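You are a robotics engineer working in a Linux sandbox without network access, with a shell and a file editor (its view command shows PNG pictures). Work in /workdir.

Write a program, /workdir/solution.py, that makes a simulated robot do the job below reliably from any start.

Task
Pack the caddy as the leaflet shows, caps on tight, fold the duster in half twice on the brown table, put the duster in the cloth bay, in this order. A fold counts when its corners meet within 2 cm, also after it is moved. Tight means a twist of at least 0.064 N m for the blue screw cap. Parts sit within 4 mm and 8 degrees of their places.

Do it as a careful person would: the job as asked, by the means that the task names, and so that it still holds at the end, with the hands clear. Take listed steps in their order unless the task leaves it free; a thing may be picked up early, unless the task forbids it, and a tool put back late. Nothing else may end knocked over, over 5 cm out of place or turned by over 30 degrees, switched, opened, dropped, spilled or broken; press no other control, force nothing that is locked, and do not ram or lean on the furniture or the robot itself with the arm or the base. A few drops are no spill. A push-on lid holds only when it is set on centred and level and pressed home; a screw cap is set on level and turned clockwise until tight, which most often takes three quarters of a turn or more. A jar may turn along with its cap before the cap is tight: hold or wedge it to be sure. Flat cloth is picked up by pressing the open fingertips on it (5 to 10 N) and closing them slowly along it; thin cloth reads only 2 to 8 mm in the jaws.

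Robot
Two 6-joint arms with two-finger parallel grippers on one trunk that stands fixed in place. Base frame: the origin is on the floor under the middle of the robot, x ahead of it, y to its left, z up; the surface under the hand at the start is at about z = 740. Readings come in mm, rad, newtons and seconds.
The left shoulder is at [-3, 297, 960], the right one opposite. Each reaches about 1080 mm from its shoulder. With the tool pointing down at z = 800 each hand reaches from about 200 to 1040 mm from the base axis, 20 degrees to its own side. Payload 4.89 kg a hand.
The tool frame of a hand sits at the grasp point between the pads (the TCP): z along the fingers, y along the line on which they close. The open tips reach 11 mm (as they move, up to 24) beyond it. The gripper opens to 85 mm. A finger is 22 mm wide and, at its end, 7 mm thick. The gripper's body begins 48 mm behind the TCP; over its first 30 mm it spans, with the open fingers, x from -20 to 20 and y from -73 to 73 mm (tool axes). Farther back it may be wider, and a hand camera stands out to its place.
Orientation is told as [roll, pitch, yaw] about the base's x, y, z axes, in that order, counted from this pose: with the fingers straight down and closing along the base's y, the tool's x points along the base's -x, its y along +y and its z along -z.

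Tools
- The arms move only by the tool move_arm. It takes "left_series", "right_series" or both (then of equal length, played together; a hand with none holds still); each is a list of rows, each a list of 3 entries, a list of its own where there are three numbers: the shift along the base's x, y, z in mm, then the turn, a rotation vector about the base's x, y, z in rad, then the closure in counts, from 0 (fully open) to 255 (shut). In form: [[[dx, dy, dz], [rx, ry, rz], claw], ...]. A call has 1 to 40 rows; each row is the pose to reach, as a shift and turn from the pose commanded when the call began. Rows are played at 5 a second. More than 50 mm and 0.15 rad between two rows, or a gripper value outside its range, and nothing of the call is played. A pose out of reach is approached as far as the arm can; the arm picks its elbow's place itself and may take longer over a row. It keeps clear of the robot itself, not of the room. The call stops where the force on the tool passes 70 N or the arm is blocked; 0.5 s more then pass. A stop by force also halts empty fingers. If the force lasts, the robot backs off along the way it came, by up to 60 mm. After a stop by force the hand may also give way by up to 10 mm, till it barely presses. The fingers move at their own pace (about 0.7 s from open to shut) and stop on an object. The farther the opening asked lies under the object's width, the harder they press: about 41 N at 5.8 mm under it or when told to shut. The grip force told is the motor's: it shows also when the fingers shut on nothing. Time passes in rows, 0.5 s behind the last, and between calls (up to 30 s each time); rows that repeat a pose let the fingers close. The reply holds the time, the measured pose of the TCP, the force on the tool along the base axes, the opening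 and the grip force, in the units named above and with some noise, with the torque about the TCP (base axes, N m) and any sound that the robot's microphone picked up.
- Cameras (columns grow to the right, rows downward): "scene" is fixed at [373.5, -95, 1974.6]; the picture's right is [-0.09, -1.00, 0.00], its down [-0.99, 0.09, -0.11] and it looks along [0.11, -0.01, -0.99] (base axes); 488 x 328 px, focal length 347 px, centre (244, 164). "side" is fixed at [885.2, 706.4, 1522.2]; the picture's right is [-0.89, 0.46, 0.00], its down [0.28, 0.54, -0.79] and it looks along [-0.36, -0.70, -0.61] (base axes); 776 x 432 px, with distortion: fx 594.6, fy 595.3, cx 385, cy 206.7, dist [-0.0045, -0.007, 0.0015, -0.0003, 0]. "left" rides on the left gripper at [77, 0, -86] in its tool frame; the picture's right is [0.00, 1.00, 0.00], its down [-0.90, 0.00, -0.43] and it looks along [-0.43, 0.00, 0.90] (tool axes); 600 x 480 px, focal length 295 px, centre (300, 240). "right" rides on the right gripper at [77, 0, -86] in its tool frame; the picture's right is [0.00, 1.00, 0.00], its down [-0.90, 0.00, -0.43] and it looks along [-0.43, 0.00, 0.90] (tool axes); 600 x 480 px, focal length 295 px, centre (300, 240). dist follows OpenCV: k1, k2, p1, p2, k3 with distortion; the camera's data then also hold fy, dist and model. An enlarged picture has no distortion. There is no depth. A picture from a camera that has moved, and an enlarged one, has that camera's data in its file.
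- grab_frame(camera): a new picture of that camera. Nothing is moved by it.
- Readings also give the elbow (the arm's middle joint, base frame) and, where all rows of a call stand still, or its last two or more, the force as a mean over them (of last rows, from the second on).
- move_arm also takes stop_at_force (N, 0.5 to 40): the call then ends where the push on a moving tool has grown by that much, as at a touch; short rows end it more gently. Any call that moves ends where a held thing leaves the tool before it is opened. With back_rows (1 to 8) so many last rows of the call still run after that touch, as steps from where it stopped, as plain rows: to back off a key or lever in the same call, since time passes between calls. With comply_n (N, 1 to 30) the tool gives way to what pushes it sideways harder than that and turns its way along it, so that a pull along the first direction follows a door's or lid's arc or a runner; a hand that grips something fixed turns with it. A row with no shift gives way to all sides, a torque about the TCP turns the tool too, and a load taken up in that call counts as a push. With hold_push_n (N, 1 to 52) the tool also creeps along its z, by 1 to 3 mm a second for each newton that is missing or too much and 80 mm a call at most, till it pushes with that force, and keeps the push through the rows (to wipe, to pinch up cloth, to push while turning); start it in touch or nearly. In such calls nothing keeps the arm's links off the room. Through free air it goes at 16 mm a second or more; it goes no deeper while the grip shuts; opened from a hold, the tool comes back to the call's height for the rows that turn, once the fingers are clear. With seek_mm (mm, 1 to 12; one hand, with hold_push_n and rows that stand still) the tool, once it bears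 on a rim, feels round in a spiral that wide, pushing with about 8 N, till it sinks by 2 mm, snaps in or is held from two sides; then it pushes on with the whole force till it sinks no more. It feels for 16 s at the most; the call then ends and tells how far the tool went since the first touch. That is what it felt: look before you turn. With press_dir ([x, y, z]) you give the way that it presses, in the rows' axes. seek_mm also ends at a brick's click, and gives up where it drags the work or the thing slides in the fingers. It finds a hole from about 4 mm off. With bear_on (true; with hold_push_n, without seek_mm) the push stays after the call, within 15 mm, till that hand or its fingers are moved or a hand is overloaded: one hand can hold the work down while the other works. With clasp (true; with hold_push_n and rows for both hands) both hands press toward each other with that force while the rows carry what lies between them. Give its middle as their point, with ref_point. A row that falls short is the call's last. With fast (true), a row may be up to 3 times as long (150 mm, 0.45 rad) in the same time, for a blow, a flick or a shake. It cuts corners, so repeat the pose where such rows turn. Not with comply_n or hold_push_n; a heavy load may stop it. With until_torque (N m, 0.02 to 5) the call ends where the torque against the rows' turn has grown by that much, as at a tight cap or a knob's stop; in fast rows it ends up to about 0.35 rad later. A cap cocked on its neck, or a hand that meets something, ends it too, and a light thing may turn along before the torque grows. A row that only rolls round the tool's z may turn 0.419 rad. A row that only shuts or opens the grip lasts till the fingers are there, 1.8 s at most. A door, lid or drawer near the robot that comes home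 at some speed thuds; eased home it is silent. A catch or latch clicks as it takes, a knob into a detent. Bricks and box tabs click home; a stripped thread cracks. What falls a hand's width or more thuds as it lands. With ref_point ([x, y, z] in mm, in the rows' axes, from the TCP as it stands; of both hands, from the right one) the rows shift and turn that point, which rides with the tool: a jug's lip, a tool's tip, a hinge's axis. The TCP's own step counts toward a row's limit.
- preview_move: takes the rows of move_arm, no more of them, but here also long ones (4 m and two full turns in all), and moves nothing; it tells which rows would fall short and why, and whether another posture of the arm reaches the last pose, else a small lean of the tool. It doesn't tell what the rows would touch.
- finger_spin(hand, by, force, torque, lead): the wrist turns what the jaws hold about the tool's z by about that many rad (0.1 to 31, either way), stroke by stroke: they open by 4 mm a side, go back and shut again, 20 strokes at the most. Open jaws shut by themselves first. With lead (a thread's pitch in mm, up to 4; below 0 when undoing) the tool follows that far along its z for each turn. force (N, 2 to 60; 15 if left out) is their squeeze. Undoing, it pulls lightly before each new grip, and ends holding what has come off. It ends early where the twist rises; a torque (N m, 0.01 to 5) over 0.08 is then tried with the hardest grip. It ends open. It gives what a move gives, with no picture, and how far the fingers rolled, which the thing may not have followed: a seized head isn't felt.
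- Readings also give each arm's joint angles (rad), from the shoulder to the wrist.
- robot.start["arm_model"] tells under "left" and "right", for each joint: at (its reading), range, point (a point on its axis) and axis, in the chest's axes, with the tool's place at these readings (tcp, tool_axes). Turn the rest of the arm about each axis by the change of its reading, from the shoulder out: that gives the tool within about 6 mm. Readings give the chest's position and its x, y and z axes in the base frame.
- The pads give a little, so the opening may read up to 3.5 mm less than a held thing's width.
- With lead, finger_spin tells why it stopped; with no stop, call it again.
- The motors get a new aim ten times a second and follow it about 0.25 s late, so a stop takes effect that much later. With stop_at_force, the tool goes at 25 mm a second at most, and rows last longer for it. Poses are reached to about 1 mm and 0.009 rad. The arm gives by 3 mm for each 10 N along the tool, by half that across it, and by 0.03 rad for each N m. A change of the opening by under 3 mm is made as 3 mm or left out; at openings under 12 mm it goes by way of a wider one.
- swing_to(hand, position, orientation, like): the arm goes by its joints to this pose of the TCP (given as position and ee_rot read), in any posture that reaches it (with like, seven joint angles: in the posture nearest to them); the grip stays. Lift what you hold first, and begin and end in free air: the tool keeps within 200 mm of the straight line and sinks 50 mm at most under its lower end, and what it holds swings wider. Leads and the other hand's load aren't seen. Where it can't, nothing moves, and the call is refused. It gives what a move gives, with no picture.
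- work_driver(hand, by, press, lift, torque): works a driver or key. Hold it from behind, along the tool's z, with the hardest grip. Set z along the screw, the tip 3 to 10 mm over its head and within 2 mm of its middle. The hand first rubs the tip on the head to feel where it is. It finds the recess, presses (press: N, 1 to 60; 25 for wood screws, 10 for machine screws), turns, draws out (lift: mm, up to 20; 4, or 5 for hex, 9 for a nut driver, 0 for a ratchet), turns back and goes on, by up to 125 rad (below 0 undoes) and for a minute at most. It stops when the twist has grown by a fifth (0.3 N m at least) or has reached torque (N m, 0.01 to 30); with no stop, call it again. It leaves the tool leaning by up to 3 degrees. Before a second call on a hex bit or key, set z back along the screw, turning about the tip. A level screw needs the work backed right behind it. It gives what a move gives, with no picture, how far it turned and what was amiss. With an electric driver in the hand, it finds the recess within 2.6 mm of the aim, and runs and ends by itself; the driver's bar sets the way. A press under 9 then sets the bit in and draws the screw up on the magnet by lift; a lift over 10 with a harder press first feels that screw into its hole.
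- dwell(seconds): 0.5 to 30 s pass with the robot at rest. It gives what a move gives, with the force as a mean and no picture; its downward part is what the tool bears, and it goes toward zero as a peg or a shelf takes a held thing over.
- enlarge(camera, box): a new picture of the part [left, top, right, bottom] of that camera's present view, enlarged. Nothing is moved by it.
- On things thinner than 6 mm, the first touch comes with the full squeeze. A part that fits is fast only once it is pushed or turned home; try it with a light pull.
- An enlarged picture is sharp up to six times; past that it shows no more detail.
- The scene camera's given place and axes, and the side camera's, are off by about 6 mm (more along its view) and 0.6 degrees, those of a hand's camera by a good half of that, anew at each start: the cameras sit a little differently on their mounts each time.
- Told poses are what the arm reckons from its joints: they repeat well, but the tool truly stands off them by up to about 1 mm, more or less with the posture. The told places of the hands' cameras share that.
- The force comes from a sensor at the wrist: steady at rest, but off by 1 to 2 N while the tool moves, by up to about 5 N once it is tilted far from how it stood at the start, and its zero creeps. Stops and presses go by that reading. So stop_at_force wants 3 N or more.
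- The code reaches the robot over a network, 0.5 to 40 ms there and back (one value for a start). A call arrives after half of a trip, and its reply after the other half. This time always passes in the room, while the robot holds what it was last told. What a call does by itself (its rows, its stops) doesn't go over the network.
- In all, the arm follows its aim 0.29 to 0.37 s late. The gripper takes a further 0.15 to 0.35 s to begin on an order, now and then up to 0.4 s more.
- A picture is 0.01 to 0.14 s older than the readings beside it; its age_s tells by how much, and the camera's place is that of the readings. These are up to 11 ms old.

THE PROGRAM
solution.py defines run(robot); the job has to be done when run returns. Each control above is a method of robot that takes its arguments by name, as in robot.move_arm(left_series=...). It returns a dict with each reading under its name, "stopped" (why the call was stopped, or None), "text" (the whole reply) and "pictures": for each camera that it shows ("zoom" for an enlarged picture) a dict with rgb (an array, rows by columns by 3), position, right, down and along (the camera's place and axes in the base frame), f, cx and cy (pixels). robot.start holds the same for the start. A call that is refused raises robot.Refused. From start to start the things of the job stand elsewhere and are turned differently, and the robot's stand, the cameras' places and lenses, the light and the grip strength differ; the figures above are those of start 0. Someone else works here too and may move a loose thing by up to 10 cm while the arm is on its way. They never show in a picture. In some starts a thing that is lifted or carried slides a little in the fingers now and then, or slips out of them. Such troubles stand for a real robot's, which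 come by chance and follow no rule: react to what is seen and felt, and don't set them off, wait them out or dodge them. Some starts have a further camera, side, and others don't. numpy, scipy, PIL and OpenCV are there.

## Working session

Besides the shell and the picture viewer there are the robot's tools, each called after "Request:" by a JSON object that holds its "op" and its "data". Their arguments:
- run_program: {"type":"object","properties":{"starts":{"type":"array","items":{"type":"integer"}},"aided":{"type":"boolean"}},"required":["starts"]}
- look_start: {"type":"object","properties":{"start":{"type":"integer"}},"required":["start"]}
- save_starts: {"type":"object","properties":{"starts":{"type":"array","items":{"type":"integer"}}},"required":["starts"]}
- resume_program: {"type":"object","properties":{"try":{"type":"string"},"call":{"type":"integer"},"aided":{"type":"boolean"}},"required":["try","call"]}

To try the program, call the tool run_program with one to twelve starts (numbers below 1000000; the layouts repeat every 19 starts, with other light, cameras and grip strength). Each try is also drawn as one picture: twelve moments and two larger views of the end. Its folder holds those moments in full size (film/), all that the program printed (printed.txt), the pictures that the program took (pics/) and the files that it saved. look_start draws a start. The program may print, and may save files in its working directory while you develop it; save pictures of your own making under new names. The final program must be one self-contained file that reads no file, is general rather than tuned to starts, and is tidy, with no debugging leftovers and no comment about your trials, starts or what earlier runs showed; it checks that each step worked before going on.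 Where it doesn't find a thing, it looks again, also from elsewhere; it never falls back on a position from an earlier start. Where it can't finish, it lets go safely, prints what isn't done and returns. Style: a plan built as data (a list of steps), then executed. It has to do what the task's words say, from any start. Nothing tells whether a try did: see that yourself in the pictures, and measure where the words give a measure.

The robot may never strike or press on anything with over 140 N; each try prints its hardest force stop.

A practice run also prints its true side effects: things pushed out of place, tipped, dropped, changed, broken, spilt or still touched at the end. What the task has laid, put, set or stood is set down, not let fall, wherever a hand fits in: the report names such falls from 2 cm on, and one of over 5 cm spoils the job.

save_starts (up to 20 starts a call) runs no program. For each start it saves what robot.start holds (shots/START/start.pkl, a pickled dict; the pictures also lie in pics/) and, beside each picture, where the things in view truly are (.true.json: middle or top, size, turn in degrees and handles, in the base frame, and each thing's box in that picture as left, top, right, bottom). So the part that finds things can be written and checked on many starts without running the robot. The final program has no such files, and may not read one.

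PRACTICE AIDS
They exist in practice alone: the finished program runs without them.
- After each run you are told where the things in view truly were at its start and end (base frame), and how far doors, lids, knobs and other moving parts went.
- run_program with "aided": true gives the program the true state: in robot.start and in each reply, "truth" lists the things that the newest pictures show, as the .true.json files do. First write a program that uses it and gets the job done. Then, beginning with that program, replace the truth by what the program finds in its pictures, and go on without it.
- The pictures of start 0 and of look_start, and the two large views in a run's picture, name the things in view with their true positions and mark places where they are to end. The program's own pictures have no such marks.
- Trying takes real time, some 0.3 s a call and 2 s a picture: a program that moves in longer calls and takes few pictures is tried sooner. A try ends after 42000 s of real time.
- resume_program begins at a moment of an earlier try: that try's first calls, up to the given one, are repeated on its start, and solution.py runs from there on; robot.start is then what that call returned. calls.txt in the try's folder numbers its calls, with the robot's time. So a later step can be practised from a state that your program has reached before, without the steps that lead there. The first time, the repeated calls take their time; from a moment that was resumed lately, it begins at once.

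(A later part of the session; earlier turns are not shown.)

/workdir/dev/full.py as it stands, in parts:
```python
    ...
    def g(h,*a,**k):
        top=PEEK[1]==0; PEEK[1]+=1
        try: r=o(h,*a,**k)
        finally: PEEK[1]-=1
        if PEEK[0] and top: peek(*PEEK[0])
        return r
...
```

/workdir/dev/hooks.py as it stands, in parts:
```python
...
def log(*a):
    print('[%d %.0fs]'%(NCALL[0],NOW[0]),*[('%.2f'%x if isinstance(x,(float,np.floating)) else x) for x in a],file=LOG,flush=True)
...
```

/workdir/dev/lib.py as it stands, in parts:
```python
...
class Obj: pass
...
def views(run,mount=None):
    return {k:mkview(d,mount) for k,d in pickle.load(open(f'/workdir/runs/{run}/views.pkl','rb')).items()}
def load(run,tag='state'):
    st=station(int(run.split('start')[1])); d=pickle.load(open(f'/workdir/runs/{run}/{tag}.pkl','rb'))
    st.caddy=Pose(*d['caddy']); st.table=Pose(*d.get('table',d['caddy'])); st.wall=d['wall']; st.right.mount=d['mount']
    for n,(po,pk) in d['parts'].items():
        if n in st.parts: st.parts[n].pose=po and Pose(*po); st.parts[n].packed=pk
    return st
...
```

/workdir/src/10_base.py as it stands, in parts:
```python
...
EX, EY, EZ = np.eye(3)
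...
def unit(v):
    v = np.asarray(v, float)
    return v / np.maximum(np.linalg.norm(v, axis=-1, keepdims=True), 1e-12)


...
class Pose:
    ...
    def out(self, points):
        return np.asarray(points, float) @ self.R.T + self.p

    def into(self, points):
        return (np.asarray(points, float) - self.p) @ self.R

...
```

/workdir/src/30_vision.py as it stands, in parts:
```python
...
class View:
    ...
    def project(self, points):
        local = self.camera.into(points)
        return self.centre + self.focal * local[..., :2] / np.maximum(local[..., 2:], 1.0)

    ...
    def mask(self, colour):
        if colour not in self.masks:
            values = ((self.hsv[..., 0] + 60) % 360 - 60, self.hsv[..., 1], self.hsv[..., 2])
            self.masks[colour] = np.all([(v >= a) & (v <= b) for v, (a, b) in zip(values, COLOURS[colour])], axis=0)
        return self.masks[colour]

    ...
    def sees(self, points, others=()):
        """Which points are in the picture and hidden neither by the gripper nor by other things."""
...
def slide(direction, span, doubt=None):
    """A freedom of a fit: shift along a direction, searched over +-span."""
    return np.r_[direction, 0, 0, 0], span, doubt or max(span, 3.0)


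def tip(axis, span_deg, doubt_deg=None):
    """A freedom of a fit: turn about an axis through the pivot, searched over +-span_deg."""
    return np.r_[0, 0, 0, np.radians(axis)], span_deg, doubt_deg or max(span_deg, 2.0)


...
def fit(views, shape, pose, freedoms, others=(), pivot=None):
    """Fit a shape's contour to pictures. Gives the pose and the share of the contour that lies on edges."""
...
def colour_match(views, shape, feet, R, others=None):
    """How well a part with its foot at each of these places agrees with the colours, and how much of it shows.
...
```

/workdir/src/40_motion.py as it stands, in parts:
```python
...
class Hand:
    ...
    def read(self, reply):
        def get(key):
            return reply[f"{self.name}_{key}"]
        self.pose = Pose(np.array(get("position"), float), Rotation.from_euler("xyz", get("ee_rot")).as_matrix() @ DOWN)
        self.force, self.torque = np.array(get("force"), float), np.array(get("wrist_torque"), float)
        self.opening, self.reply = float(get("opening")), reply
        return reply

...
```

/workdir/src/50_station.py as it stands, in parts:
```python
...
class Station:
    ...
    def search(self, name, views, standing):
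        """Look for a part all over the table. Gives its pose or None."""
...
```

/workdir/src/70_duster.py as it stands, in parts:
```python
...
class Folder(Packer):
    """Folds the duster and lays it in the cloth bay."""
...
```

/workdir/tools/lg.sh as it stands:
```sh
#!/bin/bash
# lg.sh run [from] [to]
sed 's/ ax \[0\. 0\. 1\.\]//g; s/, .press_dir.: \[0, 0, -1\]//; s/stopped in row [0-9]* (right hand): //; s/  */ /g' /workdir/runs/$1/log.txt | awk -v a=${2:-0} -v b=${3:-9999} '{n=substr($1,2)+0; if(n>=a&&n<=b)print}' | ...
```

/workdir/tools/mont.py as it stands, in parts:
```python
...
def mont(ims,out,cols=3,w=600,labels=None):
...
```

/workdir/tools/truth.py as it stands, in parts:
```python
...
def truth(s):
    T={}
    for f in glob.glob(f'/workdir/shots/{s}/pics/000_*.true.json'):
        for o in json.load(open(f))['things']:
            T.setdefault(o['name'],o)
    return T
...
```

View /workdir/view/b.png

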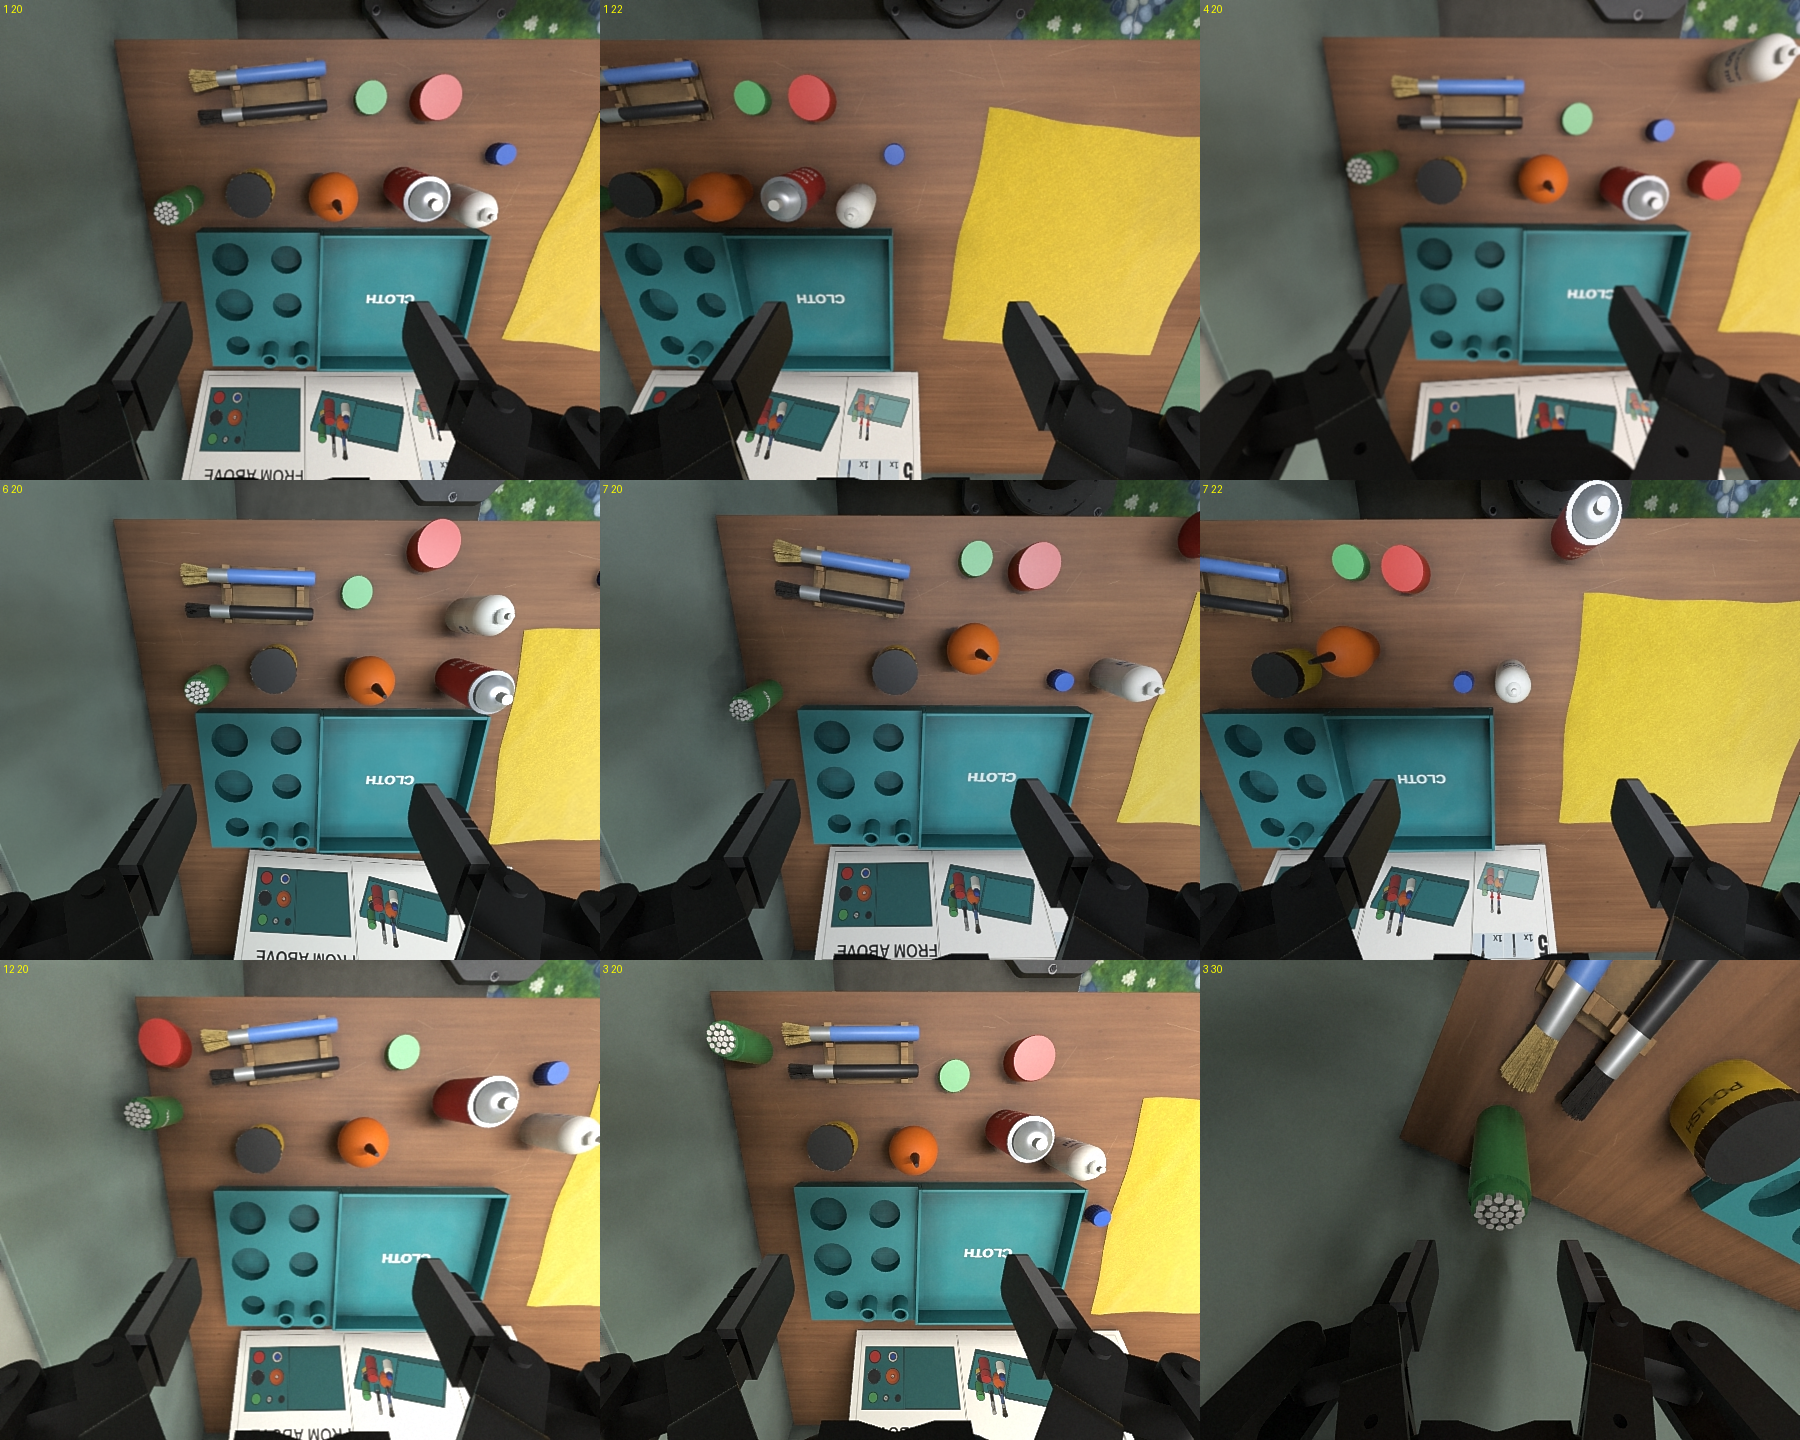

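```bash
cd /workdir; cat >> dev/lib.py <<'E'
def load2(run,tag='state'):
    s=int(run.split('start')[1]); r=Obj(); r.start=pickle.load(open(f'/workdir/runs/{run}/start.pkl','rb')); st=Folder(r)
    d=pickle.load(open(f'/workdir/runs/{run}/{tag}.pkl','rb'))
    st.caddy=Pose(*d['caddy']); st.table=Pose(*d['table']); st.wall=d['wall']; st.front=d['front']; st.far_end=d['far_end']; st.right.mount=d['mount']
    for n,(po,pk) in d['parts'].items(): st.parts[n].pose=po and Pose(*po); st.parts[n].packed=pk
    return st
def state_at(run,n): return [f for f in sorted(glob.glob(f'/workdir/runs/{run}/state_*.pkl')) if int(f[-7:-4])<=n][-1].split('/')[-1][:-4]
E
cat > /tmp/a.py <<'E'
exec(open('/workdir/dev/lib.py').read())
ims=[]
for s in (1,2,4,6,7,12):
    run=f'028_start{s}'; st=load2(run,state_at(run,30)); vs=views(run); V=[vs[c] for c in (20,22,24)]
    t=truth(s)['stiff flux brush']; b=st.parts['blue brush'].pose; sh=st.parts['black brush'].shape
    pose=Pose(np.array(t['centre'])-b.axis*70,b.R)
    o=st.refine; log=[]
    def rf(n,v,p,sp):
        r=o(n,v,p,sp); log.append((np.round(st.table.into(p.out(EZ*70))).tolist(),np.round(p.axis,1).tolist(),round(float(colour_match(V,sh,p.p[None],p.R)[0][0]),2),round(r[1],2))); return r
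    st.refine=rf; r=st.search('black brush',V,False)
    print(s,st.table.into(t['centre']),'quick',colour_match(V,sh,pose.p[None],pose.R),'each',[colour_match([v],sh,pose.p[None],pose.R,[])[0] for v in V],'refine',o('black brush',V,pose,7)[1],fit(V,sh,pose,[slide(EX,3),slide(EY,3),tip(EZ,3)])[1]); 
    for l in log[:4]: print('    ',l)
    u=V[0].project(pose.out(EZ*70)).astype(int); c=lambda im:cv2.resize(im[max(u[1]-45,0):u[1]+45,u[0]-90:u[0]+90],None,fx=3,fy=3,interpolation=0)
    m=V[0].rgb.copy(); m[V[0].mask('slate')]=(255,0,255); m[V[0].mask('grey')&~V[0].mask('slate')]=(0,255,255); ims+=[c(m)]
mont(ims,'/workdir/view/b.png',3,540)
E
python /tmp/a.py
```

```text
1 [-241.9   -90.57   19.91] quick (array([0.84]), array([2.64])) each [array([0.49]), array([0.97]), array([0.93])] refine 0.9250634879684314 0.9455645161290323
     ([17.0, 180.0, 8.0], [-1.0, 0.0, 0.0], 1.0, 0.03)
     ([29.0, 180.0, 8.0], [-1.0, 0.0, 0.0], 1.0, 0.03)
     ([25.0, 180.0, 19.0], [-1.0, 0.0, 0.0], 1.0, 0.03)
     ([41.0, 180.0, 8.0], [-1.0, 0.0, 0.0], 1.0, 0.04)
2 [-235.75  -81.94   19.17] quick (array([0.97]), array([2.67])) each [array([1.]), array([0.97]), array([0.97])] refine 0.9518511507769569 0.9712643678160919
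     ([16.0, 180.0, 8.0], [-1.0, 0.0, 0.0], 1.0, 0.03)
     ([28.0, 180.0, 8.0], [-1.0, 0.0, 0.0], 1.0, 0.04)
     ([40.0, 180.0, 8.0], [-1.0, 0.0, 0.0], 1.0, 0.03)
     ([52.0, 180.0, 8.0], [-1.0, 0.0, 0.0], 1.0, 0.03)
4 [-228.16 -101.18   19.35] quick (array([0.95]), array([2.65])) each [array([1.]), array([0.99]), array([1.])] refine 0.9311083643261142 0.9449901768172888
     ([-3.0, 180.0, 14.0], [-1.0, 0.0, 0.0], 1.0, 0.03)
     ([-3.0, 180.0, 25.0], [-1.0, 0.0, 0.0], 1.0, 0.03)
     ([9.0, 180.0, 14.0], [-1.0, 0.0, 0.0], 1.0, 0.03)
     ([9.0, 180.0, 25.0], [-1.0, 0.0, 0.0], 1.0, 0.03)
6 [-221.97 -105.65   18.55] quick (array([0.66]), array([2.64])) each [array([0.49]), array([0.98]), array([0.98])] refine 0.9572954752582924 0.977319587628866
     ([6.0, 181.0, 8.0], [-1.0, 0.0, 0.0], 1.0, 0.03)
     ([6.0, 181.0, 19.0], [-1.0, 0.0, 0.0], 1.0, 0.03)
     ([18.0, 181.0, 8.0], [-1.0, 0.0, 0.0], 1.0, 0.03)
     ([18.0, 181.0, 19.0], [-1.0, 0.0, 0.0], 1.0, 0.03)
7 [-232.23 -117.53   19.69] quick (array([0.58]), array([2.62])) each [array([0.49]), array([0.99]), array([0.98])] refine 0.9490403962809979 0.9692982456140351
     ([1.0, 181.0, 8.0], [-1.0, 0.0, 0.0], 1.0, 0.03)
     ([5.0, 181.0, 19.0], [-1.0, 0.0, 0.0], 1.0, 0.03)
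     ([13.0, 181.0, 8.0], [-1.0, 0.0, 0.0], 1.0, 0.03)
     ([17.0, 181.0, 19.0], [-1.0, 0.0, 0.0], 1.0, 0.03)
12 [-242.61 -100.58   18.89] quick (array([0.95]), array([2.62])) each [array([1.]), array([0.97]), array([0.98])] refine 0.951327403771699 0.967479674796748
     ([29.0, 180.0, 8.0], [1.0, 0.0, 0.0], 1.0, 0.04)
     ([29.0, 180.0, 19.0], [1.0, 0.0, 0.0], 1.0, 0.04)
     ([57.0, 180.0, 8.0], [-1.0, 0.0, 0.0], 1.0, 0.04)
     ([41.0, 180.0, 8.0], [1.0, 0.0, 0.0], 1.0, 0.04)
```

View /workdir/view/b.png

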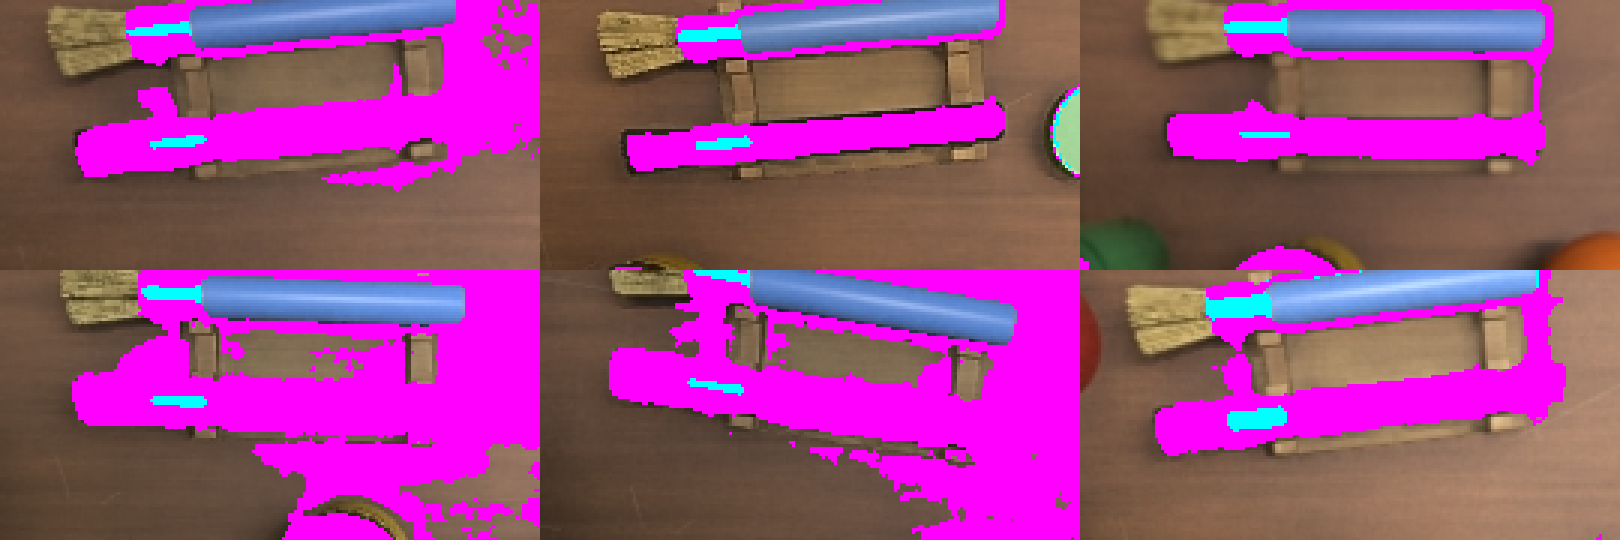

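```bash
cd /workdir; cat > /tmp/a.py <<'E'
exec(open('/workdir/dev/lib.py').read())
for s in (0,1,2,3,4,5,6,7,8,10,12,16):
    run=f'028_start{s}'; st=load2(run,state_at(run,30)); vs=views(run); V=[vs[c] for c in (20,22,24)]
    t=truth(s)['stiff flux brush']; b=st.parts['blue brush'].pose; sh=st.parts['black brush'].shape
    pose=Pose(np.array(t['centre'])-b.axis*70,b.R); pose=fit(V,sh,pose,[slide(EX,3),slide(EY,3),tip(EZ,3)])[0]
    pts,nr,_,col=sh.skin; pts=pose.out(pts); nr=nr@pose.R.T; o=[]
    def hs(v,P):
        u=v.project(P[v.sees(P)]).astype(int); return v.hsv[u[:,1],u[:,0]]
    for v in V:
        f=(unit(v.eye-pts)*nr).sum(1)>.3
        h=hs(v,pts[f&(col=='slate')]); g=hs(v,pts[f&(col=='grey')]); r=hs(v,np.vstack([pose.out(EZ*np.arange(0,140,5.)[:,None])+pose.R[:,1]*k for k in(-13,13)]))
        if len(h)>5 and len(g)>1: o.append('S%.2f V%.2f/%.2f fer %.2f ring %.2f/%.2f'%(np.percentile(h[:,1],90),np.median(h[:,2]),np.percentile(h[:,2],90),np.median(g[:,2]),np.percentile(r[:,2],10),np.median(r[:,2])))
    print(s,' | '.join(o))
E
python /tmp/a.py
```

```text
0 S0.24 V0.23/0.28 fer 0.56 ring 0.34/0.39 | S0.42 V0.13/0.19 fer 0.36 ring 0.25/0.28 | S0.44 V0.15/0.26 fer 0.37 ring 0.18/0.28
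1 S0.10 V0.20/0.38 fer 0.47 ring 0.34/0.41 | S0.49 V0.15/0.23 fer 0.40 ring 0.25/0.34 | S0.41 V0.11/0.25 fer 0.35 ring 0.15/0.24
2 S0.24 V0.20/0.37 fer 0.52 ring 0.36/0.46 | S0.52 V0.15/0.25 fer 0.42 ring 0.29/0.35 | S0.55 V0.13/0.28 fer 0.37 ring 0.17/0.26
3 S0.13 V0.23/0.42 fer 0.61 ring 0.39/0.48 | S0.43 V0.18/0.25 fer 0.48 ring 0.31/0.36 | S0.43 V0.13/0.25 fer 0.38 ring 0.17/0.26
4 S0.14 V0.20/0.37 fer 0.52 ring 0.33/0.40 | S0.48 V0.15/0.20 fer 0.37 ring 0.25/0.29 | S0.40 V0.14/0.22 fer 0.35 ring 0.18/0.26
5 S0.13 V0.20/0.39 fer 0.54 ring 0.34/0.42 | S0.41 V0.16/0.26 fer 0.48 ring 0.28/0.33 | S0.53 V0.12/0.22 fer 0.39 ring 0.15/0.24
6 S0.12 V0.20/0.46 fer 0.52 ring 0.34/0.38 | S0.34 V0.15/0.23 fer 0.41 ring 0.25/0.29 | S0.43 V0.10/0.21 fer 0.34 ring 0.16/0.20
7 S0.13 V0.20/0.35 fer 0.54 ring 0.32/0.37 | S0.42 V0.11/0.19 fer 0.35 ring 0.17/0.23
8 S0.08 V0.24/0.47 fer 0.62 ring 0.41/0.45 | S0.31 V0.16/0.24 fer 0.48 ring 0.28/0.33 | S0.34 V0.15/0.23 fer 0.41 ring 0.20/0.26
10 S0.23 V0.16/0.30 fer 0.44 ring 0.27/0.34 | S0.51 V0.10/0.13 fer 0.29 ring 0.17/0.20
12 S0.12 V0.25/0.50 fer 0.70 ring 0.46/0.57 | S0.40 V0.14/0.24 fer 0.42 ring 0.28/0.37 | S0.42 V0.13/0.22 fer 0.35 ring 0.16/0.23
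16 S0.12 V0.16/0.36 fer 0.46 ring 0.33/0.38 | S0.35 V0.15/0.22 fer 0.43 ring 0.28/0.31 | S0.52 V0.12/0.20 fer 0.35 ring 0.17/0.25
```

```bash
cd /workdir; grep -B4 -A9 "left the tool" runs/028_start3/log.txt runs/028_start1/log.txt runs/028_start12/log.txt runs/028_start5/log.txt runs/012_start*/log.txt -h | grep -v "fit_held\|caddy \[" | sed 's/  */ /g; s/the commanded pose is now the measured one//' | cut -c1-190 | head -90; echo; W=170 tools/lg.sh 028_start5 150 191 | grep -v fit_held
```

```text
[102 247s] refine spray can score 0.71 err [ 0.27 -0.14 -0.49] t0
[104 252s] move_arm {'stop_at_force': 5} -> [ 583.5 -328.1 815.8] F [ 0.3 -0.1 0.7] Tz 0.00 w 65.10
[107 255s] held spray can w 44.40 tool P([ 582.5 -328.5 815.5] ax [ 0.26 -0.22 -0.94]) hold P([21.68 0.28 72.97] ax [-0.34 -0. -0.94]) err [ 0.11 0.67 -0.49] t0
[108 256s] move_arm {} -> stopped in row 5 (right hand): the held thing left the tool;  [ 585.9 -334.4 885.8] F [-0.4 0.5 0.2] Tz 0.00 w 36.60
[108 256s] FAILED the spray can slipped out of the jaws
[112 264s] recover -> None 
[112 264s] ===== stand the spray can in its pocket
[116 270s] find_again spray can -> None true [584.0, -335.0, 793.0] t0 
[119 277s] refine spray can score 0.70 err [ 0.33 0.17 -0.49] t0
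[121 281s] move_arm {'stop_at_force': 5} -> [ 580.1 -331.9 816.4] F [ 0.3 -0.5 0.7] Tz 0.03 w 64.80
[124 284s] held spray can w 43.70 tool P([ 581.2 -331.6 815.4] ax [ 0.26 -0.22 -0.94]) hold P([21.53 0.22 72.91] ax [-0.34 0. -0.94]) err [-0.24 -0.31 -0.49] t0
[125 286s] move_arm {} -> stopped in row 5 (right hand): the held thing left the tool;  [ 586.8 -343.9 885.2] F [ 0. -0.4 0.2] Tz 0.00 w 36.30
[125 286s] FAILED the spray can slipped out of the jaws
[129 294s] recover -> None 
[129 294s] ===== stand the spray can in its pocket
[133 300s] find_again spray can -> None true [584.0, -335.0, 793.0] t0 
[136 306s] refine spray can score 0.70 err [ 0.47 0.52 -0.49] t0
[138 311s] move_arm {'stop_at_force': 5} -> [ 581.1 -331.5 815.3] F [ 0.1 -0.9 0.7] Tz 0.04 w 65.10
[141 314s] held spray can w 43.70 tool P([ 581.3 -332.1 815.4] ax [ 0.27 -0.22 -0.94]) hold P([22.67 -0.29 72.53] ax [-0.35 -0. -0.94]) err [ 0.11 0.09 -0.49] t0
--
[295 630s] refine blue brush score 0.90 err [ 0.73 -0.31 -0.49] t90
[297 633s] move_arm {'stop_at_force': 5} -> [ 486.5 -494.3 777.3] F [-0.4 0.5 0.3] Tz 0.00 w 33.70
[300 637s] held blue brush w 14.10 tool P([ 486.4 -494.2 778. ] ax [-0. -0. -1.]) hold P([54.97 0.44 19.27] ax [-1. -0. 0.]) err [ 0.79 -0.31 -0.49] t90
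[301 639s] move_arm {} -> stopped in row 5 (right hand): the held thing left the tool;  [ 495.4 -488.4 838.9] F [-1. -0.2 -0.2] Tz -0.01 w 6.70
[301 639s] move_to_stopover ['blue brush'] RAISED Lost('the blue brush slipped out of the jaws')
[301 639s] FAILED the blue brush slipped out of the jaws
[305 649s] recover -> None 
[305 649s] ===== stand the blue brush in the left socket
[309 655s] find_again blue brush -> None true [487.0, -497.0, 759.0] t90 
[312 664s] refine blue brush score 0.86 err [ 0.39 -0.72 -0.49] t90
[314 667s] move_arm {'stop_at_force': 5} -> [ 488.7 -482.9 777.8] F [-0.8 -0.1 0.3] Tz -0.01 w 33.70
[317 671s] held blue brush w 13.70 tool P([ 486.5 -482.9 777.8] ax [-0.01 0. -1. ]) hold P([55.13 0.39 19.39] ax [-1. 0. -0.]) err [-0.12 0.27 -0.49] t90
--
[237 512s] refine blue brush score 0.73 err [-0.67 -0.49 -0.91] t90
[239 515s] move_arm {'stop_at_force': 5} -> [ 378.2 -439.5 777. ] F [0.2 0.3 0.3] Tz 0.01 w 34.00
[242 518s] held blue brush w 14.10 tool P([ 378.2 -439.3 777. ] ax [ 0. 0. -1.]) hold P([54.77 -0.54 18.91] ax [-1. 0. -0.]) err [-0.83 0.5 -0.91] t90
[243 520s] move_arm {} -> stopped in row 7 (right hand): the held thing left the tool;  [ 426.2 -410.4 838.6] F [0.7 0.2 0.4] Tz 0.01 w 5.20
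[243 520s] move_to_stopover ['blue brush'] RAISED Lost('the blue brush slipped out of the jaws')
[243 520s] FAILED the blue brush slipped out of the jaws
[247 531s] recover -> None 
[247 531s] ===== stand the blue brush in the left socket
[251 537s] find_again blue brush -> None true [379.0, -446.0, 759.0] t90 
[254 545s] refine blue brush score 0.74 err [-0.71 -0.16 -0.91] t90
[256 548s] move_arm {'stop_at_force': 5} -> [ 377.2 -431.7 777.1] F [0.1 0.2 1.1] Tz 0.02 w 34.00
[259 551s] held blue brush w 14.10 tool P([ 377.1 -431.6 777.2] ax [ 0. -0. -1.]) hold P([55.49 -0.64 18.83] ax [-1. 0. 0.01]) err [-1.27 -0.21 -0.91] t90
--
[262 557s] refine black brush score 0.65 err [0.18 0.11 0.67] t90
[264 559s] move_arm {'stop_at_force': 5} -> [ 646.5 -349.3 773.7] F [ 4. -1.1 -0.3] Tz 0.31 w 33.30
[267 562s] held black brush w 13.50 tool P([ 646.5 -349.1 772.9] ax [ 0.5 0.49 -0.71]) hold P([48.75 0.1 75.28] ax [-0.71 0. -0.7 ]) err [0.07 0.21 0.67] t90
[268 565s] move_arm {} -> stopped in row 9 (right hand): the held thing left the tool;  ['heard: thud'] [ 647. -350.9 922.1] F [ 3.1 -1.1 -1.3] Tz 0.23 w 7.30
[268 565s] FAILED the hand was stopped with the black brush: stopped in row 9 (right hand): the held thing left the tool; 
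[271 569s] hold black brush P([ 710.46 -286.42 749.52] ax [-0.69 -0.69 0.22]) err [ 2.15 1.4 11.15] t90
[273 573s] move_arm {'stop_at_force': 3} -> stopped in row 7 (right hand): TOUCH lies on the row's line, as far along as the tool got [ 639.2 -356.2 781.2] F [ 4. -0.9 -0.2] Tz 0.34 w 7.30
[279 589s] recover -> None 
[279 589s] ===== stand the black brush in the right socket
[283 601s] refine black brush score 0.70 err [-0.63 0.18 0.67] t90
[285 603s] move_arm {'stop_at_force': 5} -> [ 646.5 -348.5 773.1] F [ 3.9 -0.7 -0.4] Tz 0.26 w 33.70
--
[258 530s] refine blue brush score 0.95 err [ 1.24 0.34 -1.67] t89
[260 533s] move_arm {'stop_at_force': 5} -> [ 754.5 -286.8 773.7] F [-0.4 1.5 -1.1] Tz -0.07 w 34.00
[263 536s] held blue brush w 13.70 tool P([ 754.3 -285.4 772.8] ax [ 0.51 0.49 -0.71]) hold P([48.1 0.3 75.59] ax [-0.71 0. -0.71]) err [ 1.05 0.53 -1.67] t89
[264 538s] move_arm {} -> stopped in row 7 (right hand): the held thing left the tool;  [ 754.3 -285.3 895.5] F [-0.4 1.6 -2.2] Tz -0.12 w 6.50
[264 538s] FAILED the blue brush slipped out of the jaws
[269 552s] recover -> None 
[269 552s] ===== stand the blue brush in the left socket
[273 558s] find_again blue brush -> None true [768.0, -274.0, 755.0] t89 
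[277 569s] refine blue brush score 0.90 err [ 0.41 -0.17 -0.67] t89
[279 572s] move_arm {'stop_at_force': 5} -> [ 756.7 -285.5 773.1] F [-0.3 1.8 -0.9] Tz -0.09 w 34.00
[282 576s] held blue brush w 13.70 tool P([ 756.1 -286.1 773.1] ax [ 0.51 0.49 -0.71]) hold P([48.6 0.29 74.72] ax [-0.71 0. -0.7 ]) err [0.58 0.65 0.33] t89
--
[87 187s] refine dropper bottle score 0.73 err [ 0.28 1.04 -0.43] t0
[89 191s] move_arm {'stop_at_force': 5} -> [ 447.1 -168.1 799.7] F [ 0. -1.5 0.1] Tz 0.02 w 57.70
[92 194s] held dropper bottle w 36.40 tool P([ 447.4 -168.2 799. ] ax [-0. 0.01 -1. ]) hold P([-0.04 0.27 59.18] ax [ 0. -0. -1.]) err [-0.54 1.19 -0.43] t0
[93 198s] move_arm {} -> stopped in row 14 (right hand): the held thing left the tool;  [ 533.1 -409.4 869.4] F [ 0.9 -0.2 1.1] Tz 0.01 w 29.70
[93 198s] FAILED the dropper bottle slipped out of the jaws
[97 206s] recover -> None 
[97 206s] ===== stand the dropper bottle in its pocket
[101 212s] find_again dropper bottle -> None true [435.0, -332.0, 759.0] t90 (2.0s)
[104 218s] refine dropper bottle score 0.67 err [ 1.11 0.52 -0.18] t90
[106 221s] move_arm {'stop_at_force': 5} -> [ 435.9 -331.2 773.1] F [ 0.1 -0.8 0.4] Tz 0.02 w 57.70
[109 225s] held dropper bottle w 36.40 tool P([ 435.9 -331.1 773.3] ax [ 0. -0. -1.]) hold P([-44.9 0.67 14.57] ax [ 1. 0. -0.]) err [ 1.05 0.51 -0.18] t90
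--
[131 274s] ===== press the green cap on the swab tube
[134 278s] refine green cap score 0.98 err [-0.56 1.23 -0.18] t0
[136 280s] move_arm {'stop_at_force': 5} -> ["right hand out of reach, approached as far as the arm can: row 3 (row 3: the arm would meet the robot's body; short by 3.0 mm and 0.0 rad)"] [ 3
[137 281s] move_arm {} -> ["right hand out of reach, approached as far as the arm can: row 1 (row 1: the arm would meet the robot's body; short by 11.0 mm and 0.0 rad)"] [ 365.6 -331.7 779.2
[138 283s] move_arm {} -> stopped in row 2 (right hand): the held thing left the tool;  [ 365.8 -330.6 781.1] F [ 0.9 -2.2 0.4] Tz 0.06 w 25.50
[143 288s] refine green cap score 0.96 err [ 0.25 0.3 -0.18] t0
[145 291s] move_arm {'stop_at_force': 5} -> ["right hand out of reach, approached as far as the arm can: row 4 (row 4: the arm would meet the robot's body; short by 6.0 mm and 0.0 rad)"] [ 3
[146 292s] move_arm {} -> ["right hand out of reach, approached as far as the arm can: row 1 (row 1: the arm would meet the robot's body; short by 10.0 mm and 0.0 rad)"] [ 368.9 -335.2 777.6

[151 316s] refine blue cap score 0.93 err [-0.04 -0.99 1.17] t0
[153 319s] move_arm {'stop_at_force': 5} -> [ 425.5 -249.1 766.8] F [ 0.6 0.3 -0.3] Tz 0.01 w 43.90
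[156 322s] held blue cap w 24.80 tool P([ 426.4 -248.6 767.8] ax [-0. 0. -1.]) hold P([ 0.2 -0.23 27.13] ax [ 0. -0. -1.]) err [ 0.08 -0.66 0.17] t0
[158 327s] hold blue cap P([ 588.33 -478.7 850.07]) err [0.34 0.33 0.57] t0
[158 327s] caddy [ 656.78 -410.53 740.67]
[160 332s] move_arm {'stop_at_force': 4} -> TOUCH lies on the row's line, as far along as the tool got [ 587.8 -478.4 853.3] F [ 0.7 -0.4 -0.3] Tz 0.00 w 24.80
[160 332s] lowered: above 4.50
[161 337s] move_arm {'hold_push_n': 18, 'until_torque': 0.096} -> [ 587.8 -478.5 842.4] F [-0.2 -0.9 15.4] Tz 0.02 w 23.80
[162 338s] move_arm {'hold_push_n': 1} -> [ 587.4 -478.3 842.6] F [ 2.7 -0.9 2.3] Tz 0.02 w 23.80
[168 354s] move_arm {'hold_push_n': 15} -> [ 588.6 -478.2 841.7] F [-2.9 0.9 15.5] Tz -0.01 w 24.80
[169 355s] move_arm {'hold_push_n': 15} -> [ 588.4 -478.2 841.6] F [-0.6 -0.2 13.2] Tz 0.02 w 24.80
[170 357s] move_arm {'hold_push_n': 19} -> [ 588.7 -478.5 841.6] F [-1.7 1.4 18.5] Tz 0.00 w 24.80
[171 358s] move_arm {'hold_push_n': 19} -> [ 589. -478.6 841.5] F [-2.4 1.7 18.8] Tz 0.02 w 24.80
[172 360s] move_arm {'hold_push_n': 22} -> [ 589. -478.5 841.5] F [-2.1 1. 20.7] Tz 0.01 w 24.80
[173 361s] move_arm {'hold_push_n': 22} -> [ 589.3 -478.3 841.2] F [-2.1 0.1 20.3] Tz 0.02 w 24.80
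[174 363s] move_arm {'hold_push_n': 22} -> [ 589.5 -478.3 841.1] F [-2.3 0.7 22.9] Tz 0.01 w 24.80
[175 364s] move_arm {'hold_push_n': 22} -> [ 589.6 -478.4 841. ] F [-0.2 0.6 22.4] Tz 0.05 w 24.80
[175 364s] tighten -> False 
[176 366s] move_arm {'hold_push_n': 1} -> [ 588.8 -478.4 841.3] F [2.5 0.2 2.2] Tz 0.03 w 24.80
[181 373s] move_arm {'hold_push_n': 18, 'until_torque': 0.096} -> the torque grew by the amount asked; the commanded pose is now the measured one [ 588. -478.1 841.6] F [
[182 375s] move_arm {'hold_push_n': 15} -> [ 588.1 -478.1 841.5] F [-2.9 0.5 13.8] Tz 0.00 w 24.40
[183 376s] move_arm {'hold_push_n': 15} -> [ 588.3 -478.1 841.4] F [-4.3 0.5 17.9] Tz 0.03 w 24.40
[184 378s] move_arm {'hold_push_n': 19} -> [ 588.5 -478.1 841.4] F [-4.6 0.7 19.9] Tz -0.01 w 24.40
[185 380s] move_arm {'hold_push_n': 19} -> [ 588.9 -477.9 841.2] F [-0.9 2.3 19.2] Tz 0.02 w 24.40
[186 381s] move_arm {'hold_push_n': 22} -> [ 589. -478. 841.2] F [-1.9 2.5 22. ] Tz 0.00 w 24.40
[187 383s] move_arm {'hold_push_n': 22} -> [ 589.7 -478.2 841.2] F [ 1.4 1.3 23. ] Tz 0.11 w 24.40
[187 383s] tighten -> True 
[188 384s] move_arm {'hold_push_n': 1} -> [ 588.9 -478.6 841.5] F [1.9 0.3 1.8] Tz 0.00 w 24.40
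[191 388s] confirm blue cap -> True true [589.0, -480.0, 834.0] t0 
[191 388s] ===== stand the black brush in the right socket
```

```bash
cd /workdir; for s in 0 1 2 3 4 6 7 10 12 16; do echo "== $s"; W=190 tools/lg.sh 028_start$s | awk '/screw the blue/{f=1} /== stand the black/{f=0} f' | grep "lowered\|until_torque\|tighten\|confirm\|hold_push_n': \(15\|19\|22\)" | sed "s/move_arm //; s/'hold_push_n'://; s/the torque grew by the amount asked; the commanded pose is now the measured one/TORQ/; s/'until_torque': 0.096/U/" | awk '{printf "%s | ", $0} END{print ""}' | sed -E 's/\[[0-9]+ [0-9]+s\] //g; s/\[ ?[0-9.]+ -[0-9.]+ ([0-9.]+) ?\] F \[[^]]* ([0-9.-]+) ?\]/z\1 F\2/g; s/ w [0-9.]+//g; s/ ->//g' | cut -c1-700; done
```

```text
== 0
lowered: above 5.36 | { 18, U} z849.9 F17.3 Tz 0.01 | { 18, U} z846.9 F18.9 Tz 0.02 | { 18, U} z846.5 F18.7 Tz 0.01 | { 15} z845.9 F15.1 Tz 0.00 | { 15} z845.9 F14.9 Tz 0.02 | { 19} z845.8 F19.3 Tz -0.01 | { 19} z845.9 F17.5 Tz 0.01 | { 22} z844.1 F21. Tz 0.00 | { 22} z844.1 F21.9 Tz -0.01 | { 22} z844.1 F21.9 Tz -0.02 | { 22} z844.1 F23.8 Tz 0.02 | tighten False  | { 18, U} z841.1 F18.3 Tz -0.01 | { 18, U} TORQ z841.4 F1.7 Tz -0 | { 15} z841.2 F13.9 Tz -0.06 | { 15} z841. F13.9 Tz 0.02 | { 19} z841. F18.6 Tz 0.00 | { 19} z840.9 F18.9 Tz 0.02 | { 22} z840.9 F21.1 Tz -0.01 | { 22} z840.9 F23.2 Tz 0.02 | { 22} z840.9 F22.9 Tz 0.00 | { 22} z840.8 F22.9 Tz 0.05 | tighten False  | { 18, U} TORQ z
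== 1
lowered: above 6.40 | { 18, U} z848.3 F17.7 Tz 0.01 | { 18, U} z844.6 F18.9 Tz 0.04 | { 18, U} z843.9 F17.2 Tz 0.02 | { 15} z843. F14.3 Tz 0.01 | { 15} z842.9 F16.2 Tz 0.03 | { 19} z842.8 F18.9 Tz 0.01 | { 19} z842.3 F20.5 Tz 0.01 | { 22} z841.9 F20.8 Tz 0.02 | { 22} z842. F23.4 Tz 0.02 | { 22} z841.9 F23.6 Tz 0.00 | { 22} z841.9 F22.8 Tz 0.02 | tighten False  | { 18, U} the torque grew by the amount asked; the commanded pose is now the measured on z840.4 F2.1 Tz -0. | { 15} z840.3 F14.8 Tz -0.04 | { 15} z840.1 F14.4 Tz 0.00 | { 19} z840.1 F19.7 Tz -0.02 | { 19} z840. F19.9 Tz 0.01 | { 22} z840. F21.6 Tz -0.02 | { 22} z840.1 F21.5 Tz 0.04 | { 22} z840.1 F21.5 Tz 0.02 | { 22} z840. F23.8 Tz 0
== 2
lowered: above 4.10 | { 18, U} z850.6 F18. Tz 0.03 | { 18, U} z848.7 F17.4 Tz 0.03 | { 18, U} z847.9 F16.5 Tz 0.03 | { 18, U} z845.6 F17.1 Tz 0.03 | { 18, U} z845. F16.8 Tz 0.04 | { 15} z843.3 F14.7 Tz 0.02 | { 15} z843.2 F14.9 Tz 0.00 | { 19} z843.3 F17.3 Tz 0.02 | { 19} z843.2 F20.1 Tz 0.04 | { 22} z843.2 F21.8 Tz 0.01 | { 22} z843.1 F21.8 Tz 0.06 | { 22} z843. F21.8 Tz 0.03 | { 22} z843. F22.4 Tz 0.06 | tighten False  | { 18, U} TORQ z843.1 F2.3 Tz 0. | { 15} z843. F13.3 Tz 0.01 | { 15} z842.9 F15.9 Tz 0.15 | tighten True  | confirm blue cap True true [542.0, -427.0, 831.0] t0  | 
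== 3
lowered: above 4.10 | { 18, U} z851. F17.7 Tz 0.02 | { 18, U} z849.3 F16.2 Tz 0.02 | { 18, U} z848. F16. Tz 0.01 | { 18, U} z843.6 F19.5 Tz 0.01 | { 18, U} z842.5 F15.8 Tz 0.02 | { 15} z840.9 F15.3 Tz -0.01 | { 15} z840.8 F15.3 Tz 0.01 | { 19} z840.8 F17.7 Tz 0.01 | { 19} z840.7 F17.7 Tz 0.03 | { 22} z840.7 F22.2 Tz 0.02 | { 22} z840.7 F21.8 Tz 0.04 | { 22} z840.7 F22.2 Tz 0.01 | { 22} z840.6 F20.3 Tz 0.03 | tighten False  | { 18, U} TORQ z840.2 F0. Tz - | { 15} z840.1 F15.5 Tz 0.00 | { 15} z840. F16.3 Tz 0.12 | tighten True  | confirm blue cap True true [692.0, -477.0, 831.0] t0  | 
== 4
lowered: above 6.22 | { 18, U} z850.8 F18.9 Tz 0.02 | { 18, U} z848.5 F17.4 Tz 0.02 | { 18, U} z847.5 F18.1 Tz 0.03 | { 15} z846.3 F14.3 Tz 0.00 | { 15} z846.3 F13.8 Tz 0.03 | { 19} z846.2 F19.9 Tz 0.02 | { 19} z846.1 F17.7 Tz 0.02 | { 22} z846. F21.9 Tz 0.02 | { 22} z845.9 F22.8 Tz 0.03 | { 22} z846.1 F21.9 Tz 0.02 | { 22} z846. F21.8 Tz 0.03 | tighten False  | { 18, U} z842.4 F18.9 Tz 0.02 | { 18, U} the torque grew by the amount asked; the commanded pose is now the measured on z842.1 F0.4 Tz -0. | { 15} z840.7 F14.3 Tz -0.04 | { 15} z840.7 F15.3 Tz 0.07 | { 19} z840.6 F19.5 Tz 0.00 | { 19} z840.6 F19.7 Tz 0.16 | tighten True  | confirm blue cap True true [692.0, -429.0, 831.0] t0  | 
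== 6
lowered: above 4.20 | { 18, U} z848.6 F16.9 Tz 0.02 | { 18, U} z842.8 F15.5 Tz 0.04 | { 18, U} the torque grew by the amount asked; the commanded pose is now the measured on z841.6 F2.2 Tz -0 | { 15} z841.5 F14.2 Tz -0.02 | { 15} z841.4 F13.4 Tz 0.03 | { 19} z841.4 F17.6 Tz -0.01 | { 19} z841.3 F20.3 Tz 0.04 | { 22} z841.3 F22.7 Tz 0.01 | { 22} z841.1 F21.4 Tz 0.08 | { 22} z841.1 F21.8 Tz 0.02 | { 22} z841. F22.1 Tz 0.09 | tighten False  | { 18, U} TORQ z841.4 F2. Tz -0. | { 15} z841.3 F14.7 Tz -0.02 | { 15} z841.1 F13.4 Tz 0.09 | { 19} z841.1 F18.5 Tz 0.03 | { 19} z841. F18. Tz 0.08 | { 22} z841. F22.5 Tz 0.00 | { 22} z840.9 F23.4 Tz 0.09 | { 22} z840.9 F21. Tz 0.01 | { 22} z840.7 F23. Tz 0
== 7
lowered: above 4.01 | { 18, U} z849.8 F17.2 Tz 0.01 | { 18, U} z848.4 F15.9 Tz 0.00 | { 18, U} z847.3 F16.4 Tz 0.02 | { 18, U} z846. F17.8 Tz 0.01 | { 18, U} z845.3 F17.8 Tz 0.03 | { 15} z845. F14.2 Tz -0.01 | { 15} z845. F14.8 Tz 0.02 | { 19} z844.9 F19.4 Tz -0.02 | { 19} z845. F17.7 Tz 0.04 | { 22} z844.9 F22. Tz -0.01 | { 22} z844.9 F22.1 Tz 0.04 | { 22} z844.8 F21.4 Tz -0.01 | { 22} z844.8 F21.4 Tz 0.04 | tighten False  | { 18, U} TORQ z844. F2. Tz - | { 15} z843.9 F13.3 Tz -0.02 | { 15} z843.8 F15.8 Tz 0.05 | { 19} z843.7 F20.2 Tz -0.02 | { 19} z843.8 F20.3 Tz 0.06 | { 22} z843.8 F21.8 Tz -0.02 | { 22} z843.8 F22. Tz 0.19 | tighten True  | confirm blue cap True true [540.0, -428.0, 831.
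== 10
lowered: above 3.90 | { 18, U} z850.2 F17.4 Tz 0.00 | { 18, U} z847.5 F17.5 Tz 0.01 | { 18, U} z846.1 F17. Tz 0.01 | { 18, U} z843.4 F17.4 Tz -0.01 | { 18, U} z842.1 F16.9 Tz 0.00 | { 15} z841.6 F14.5 Tz -0.01 | { 15} z841.6 F14.6 Tz 0.00 | { 19} z841.5 F19.1 Tz -0.01 | { 19} z841.5 F19.1 Tz 0.02 | { 22} z841.4 F22.1 Tz 0.00 | { 22} z841.4 F22.4 Tz 0.01 | { 22} z841.4 F22. Tz -0.01 | { 22} z841.3 F21.8 Tz 0.01 | tighten False  | { 18, U} TORQ z840.9 F1.7 Tz -0 | { 15} z840.8 F13.5 Tz -0.03 | { 15} z840.6 F15.4 Tz -0.02 | { 19} z840.5 F18. Tz 0.00 | { 19} z840.5 F18.3 Tz 0.09 | { 22} z840.5 F20.2 Tz 0.01 | { 22} z840.4 F23.3 Tz 0.09 | { 22} z840.4 F22.4 Tz 0.01 | { 22} z840.4 F22.8 Tz 0.25 | 
== 12
lowered: above 4.40 | { 18, U} z850.9 F19.2 Tz 0.02 | { 18, U} z849.2 F18.8 Tz 0.03 | { 18, U} z848.2 F18.1 Tz 0.03 | { 18, U} z846.8 F17.8 Tz 0.00 | { 18, U} z846.1 F17.9 Tz 0.00 | { 15} z847. F14.6 Tz 0.00 | { 15} z847. F14.9 Tz -0.02 | { 19} z846.9 F19. Tz -0.02 | { 19} z846.8 F19.1 Tz 0.03 | { 22} z846.8 F20.6 Tz 0.01 | { 22} z846.7 F22.6 Tz 0.05 | { 22} z846.7 F21. Tz 0.03 | { 22} z846.4 F20. Tz 0.05 | tighten False  | { 18, U} TORQ z846.2 F3.6 Tz -0 | { 15} z846.1 F16.6 Tz 0.03 | { 15} z846. F15.2 Tz 0.19 | tighten True  | confirm blue cap True true [692.0, -577.0, 831.0] t0  | 
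== 16
lowered: above 4.20 | { 18, U} z850.8 F17.4 Tz 0.01 | { 18, U} z848.9 F16.6 Tz 0.01 | { 18, U} z848.2 F17.5 Tz -0.03 | { 18, U} z845.4 F16.5 Tz 0.02 | { 18, U} z844. F15.9 Tz 0.02 | { 15} z843.7 F15. Tz 0.01 | { 15} z843.6 F13.8 Tz 0.02 | { 19} z843.6 F17.2 Tz 0.02 | { 19} z843.4 F19.6 Tz 0.01 | { 22} z843.3 F22.6 Tz 0.00 | { 22} z843.3 F21.8 Tz 0.06 | { 22} z843.2 F21.7 Tz 0.03 | { 22} z843.2 F22.7 Tz 0.08 | tighten False  | { 18, U} TORQ z842. F1.3 Tz -0 | { 15} z841.9 F15.6 Tz 0.00 | { 15} z841.4 F14.5 Tz 0.07 | { 19} z841.4 F17.9 Tz 0.02 | { 19} z841.3 F18.5 Tz 0.16 | tighten True  | confirm blue cap True true [540.0, -479.0, 831.0] t0  | 
```

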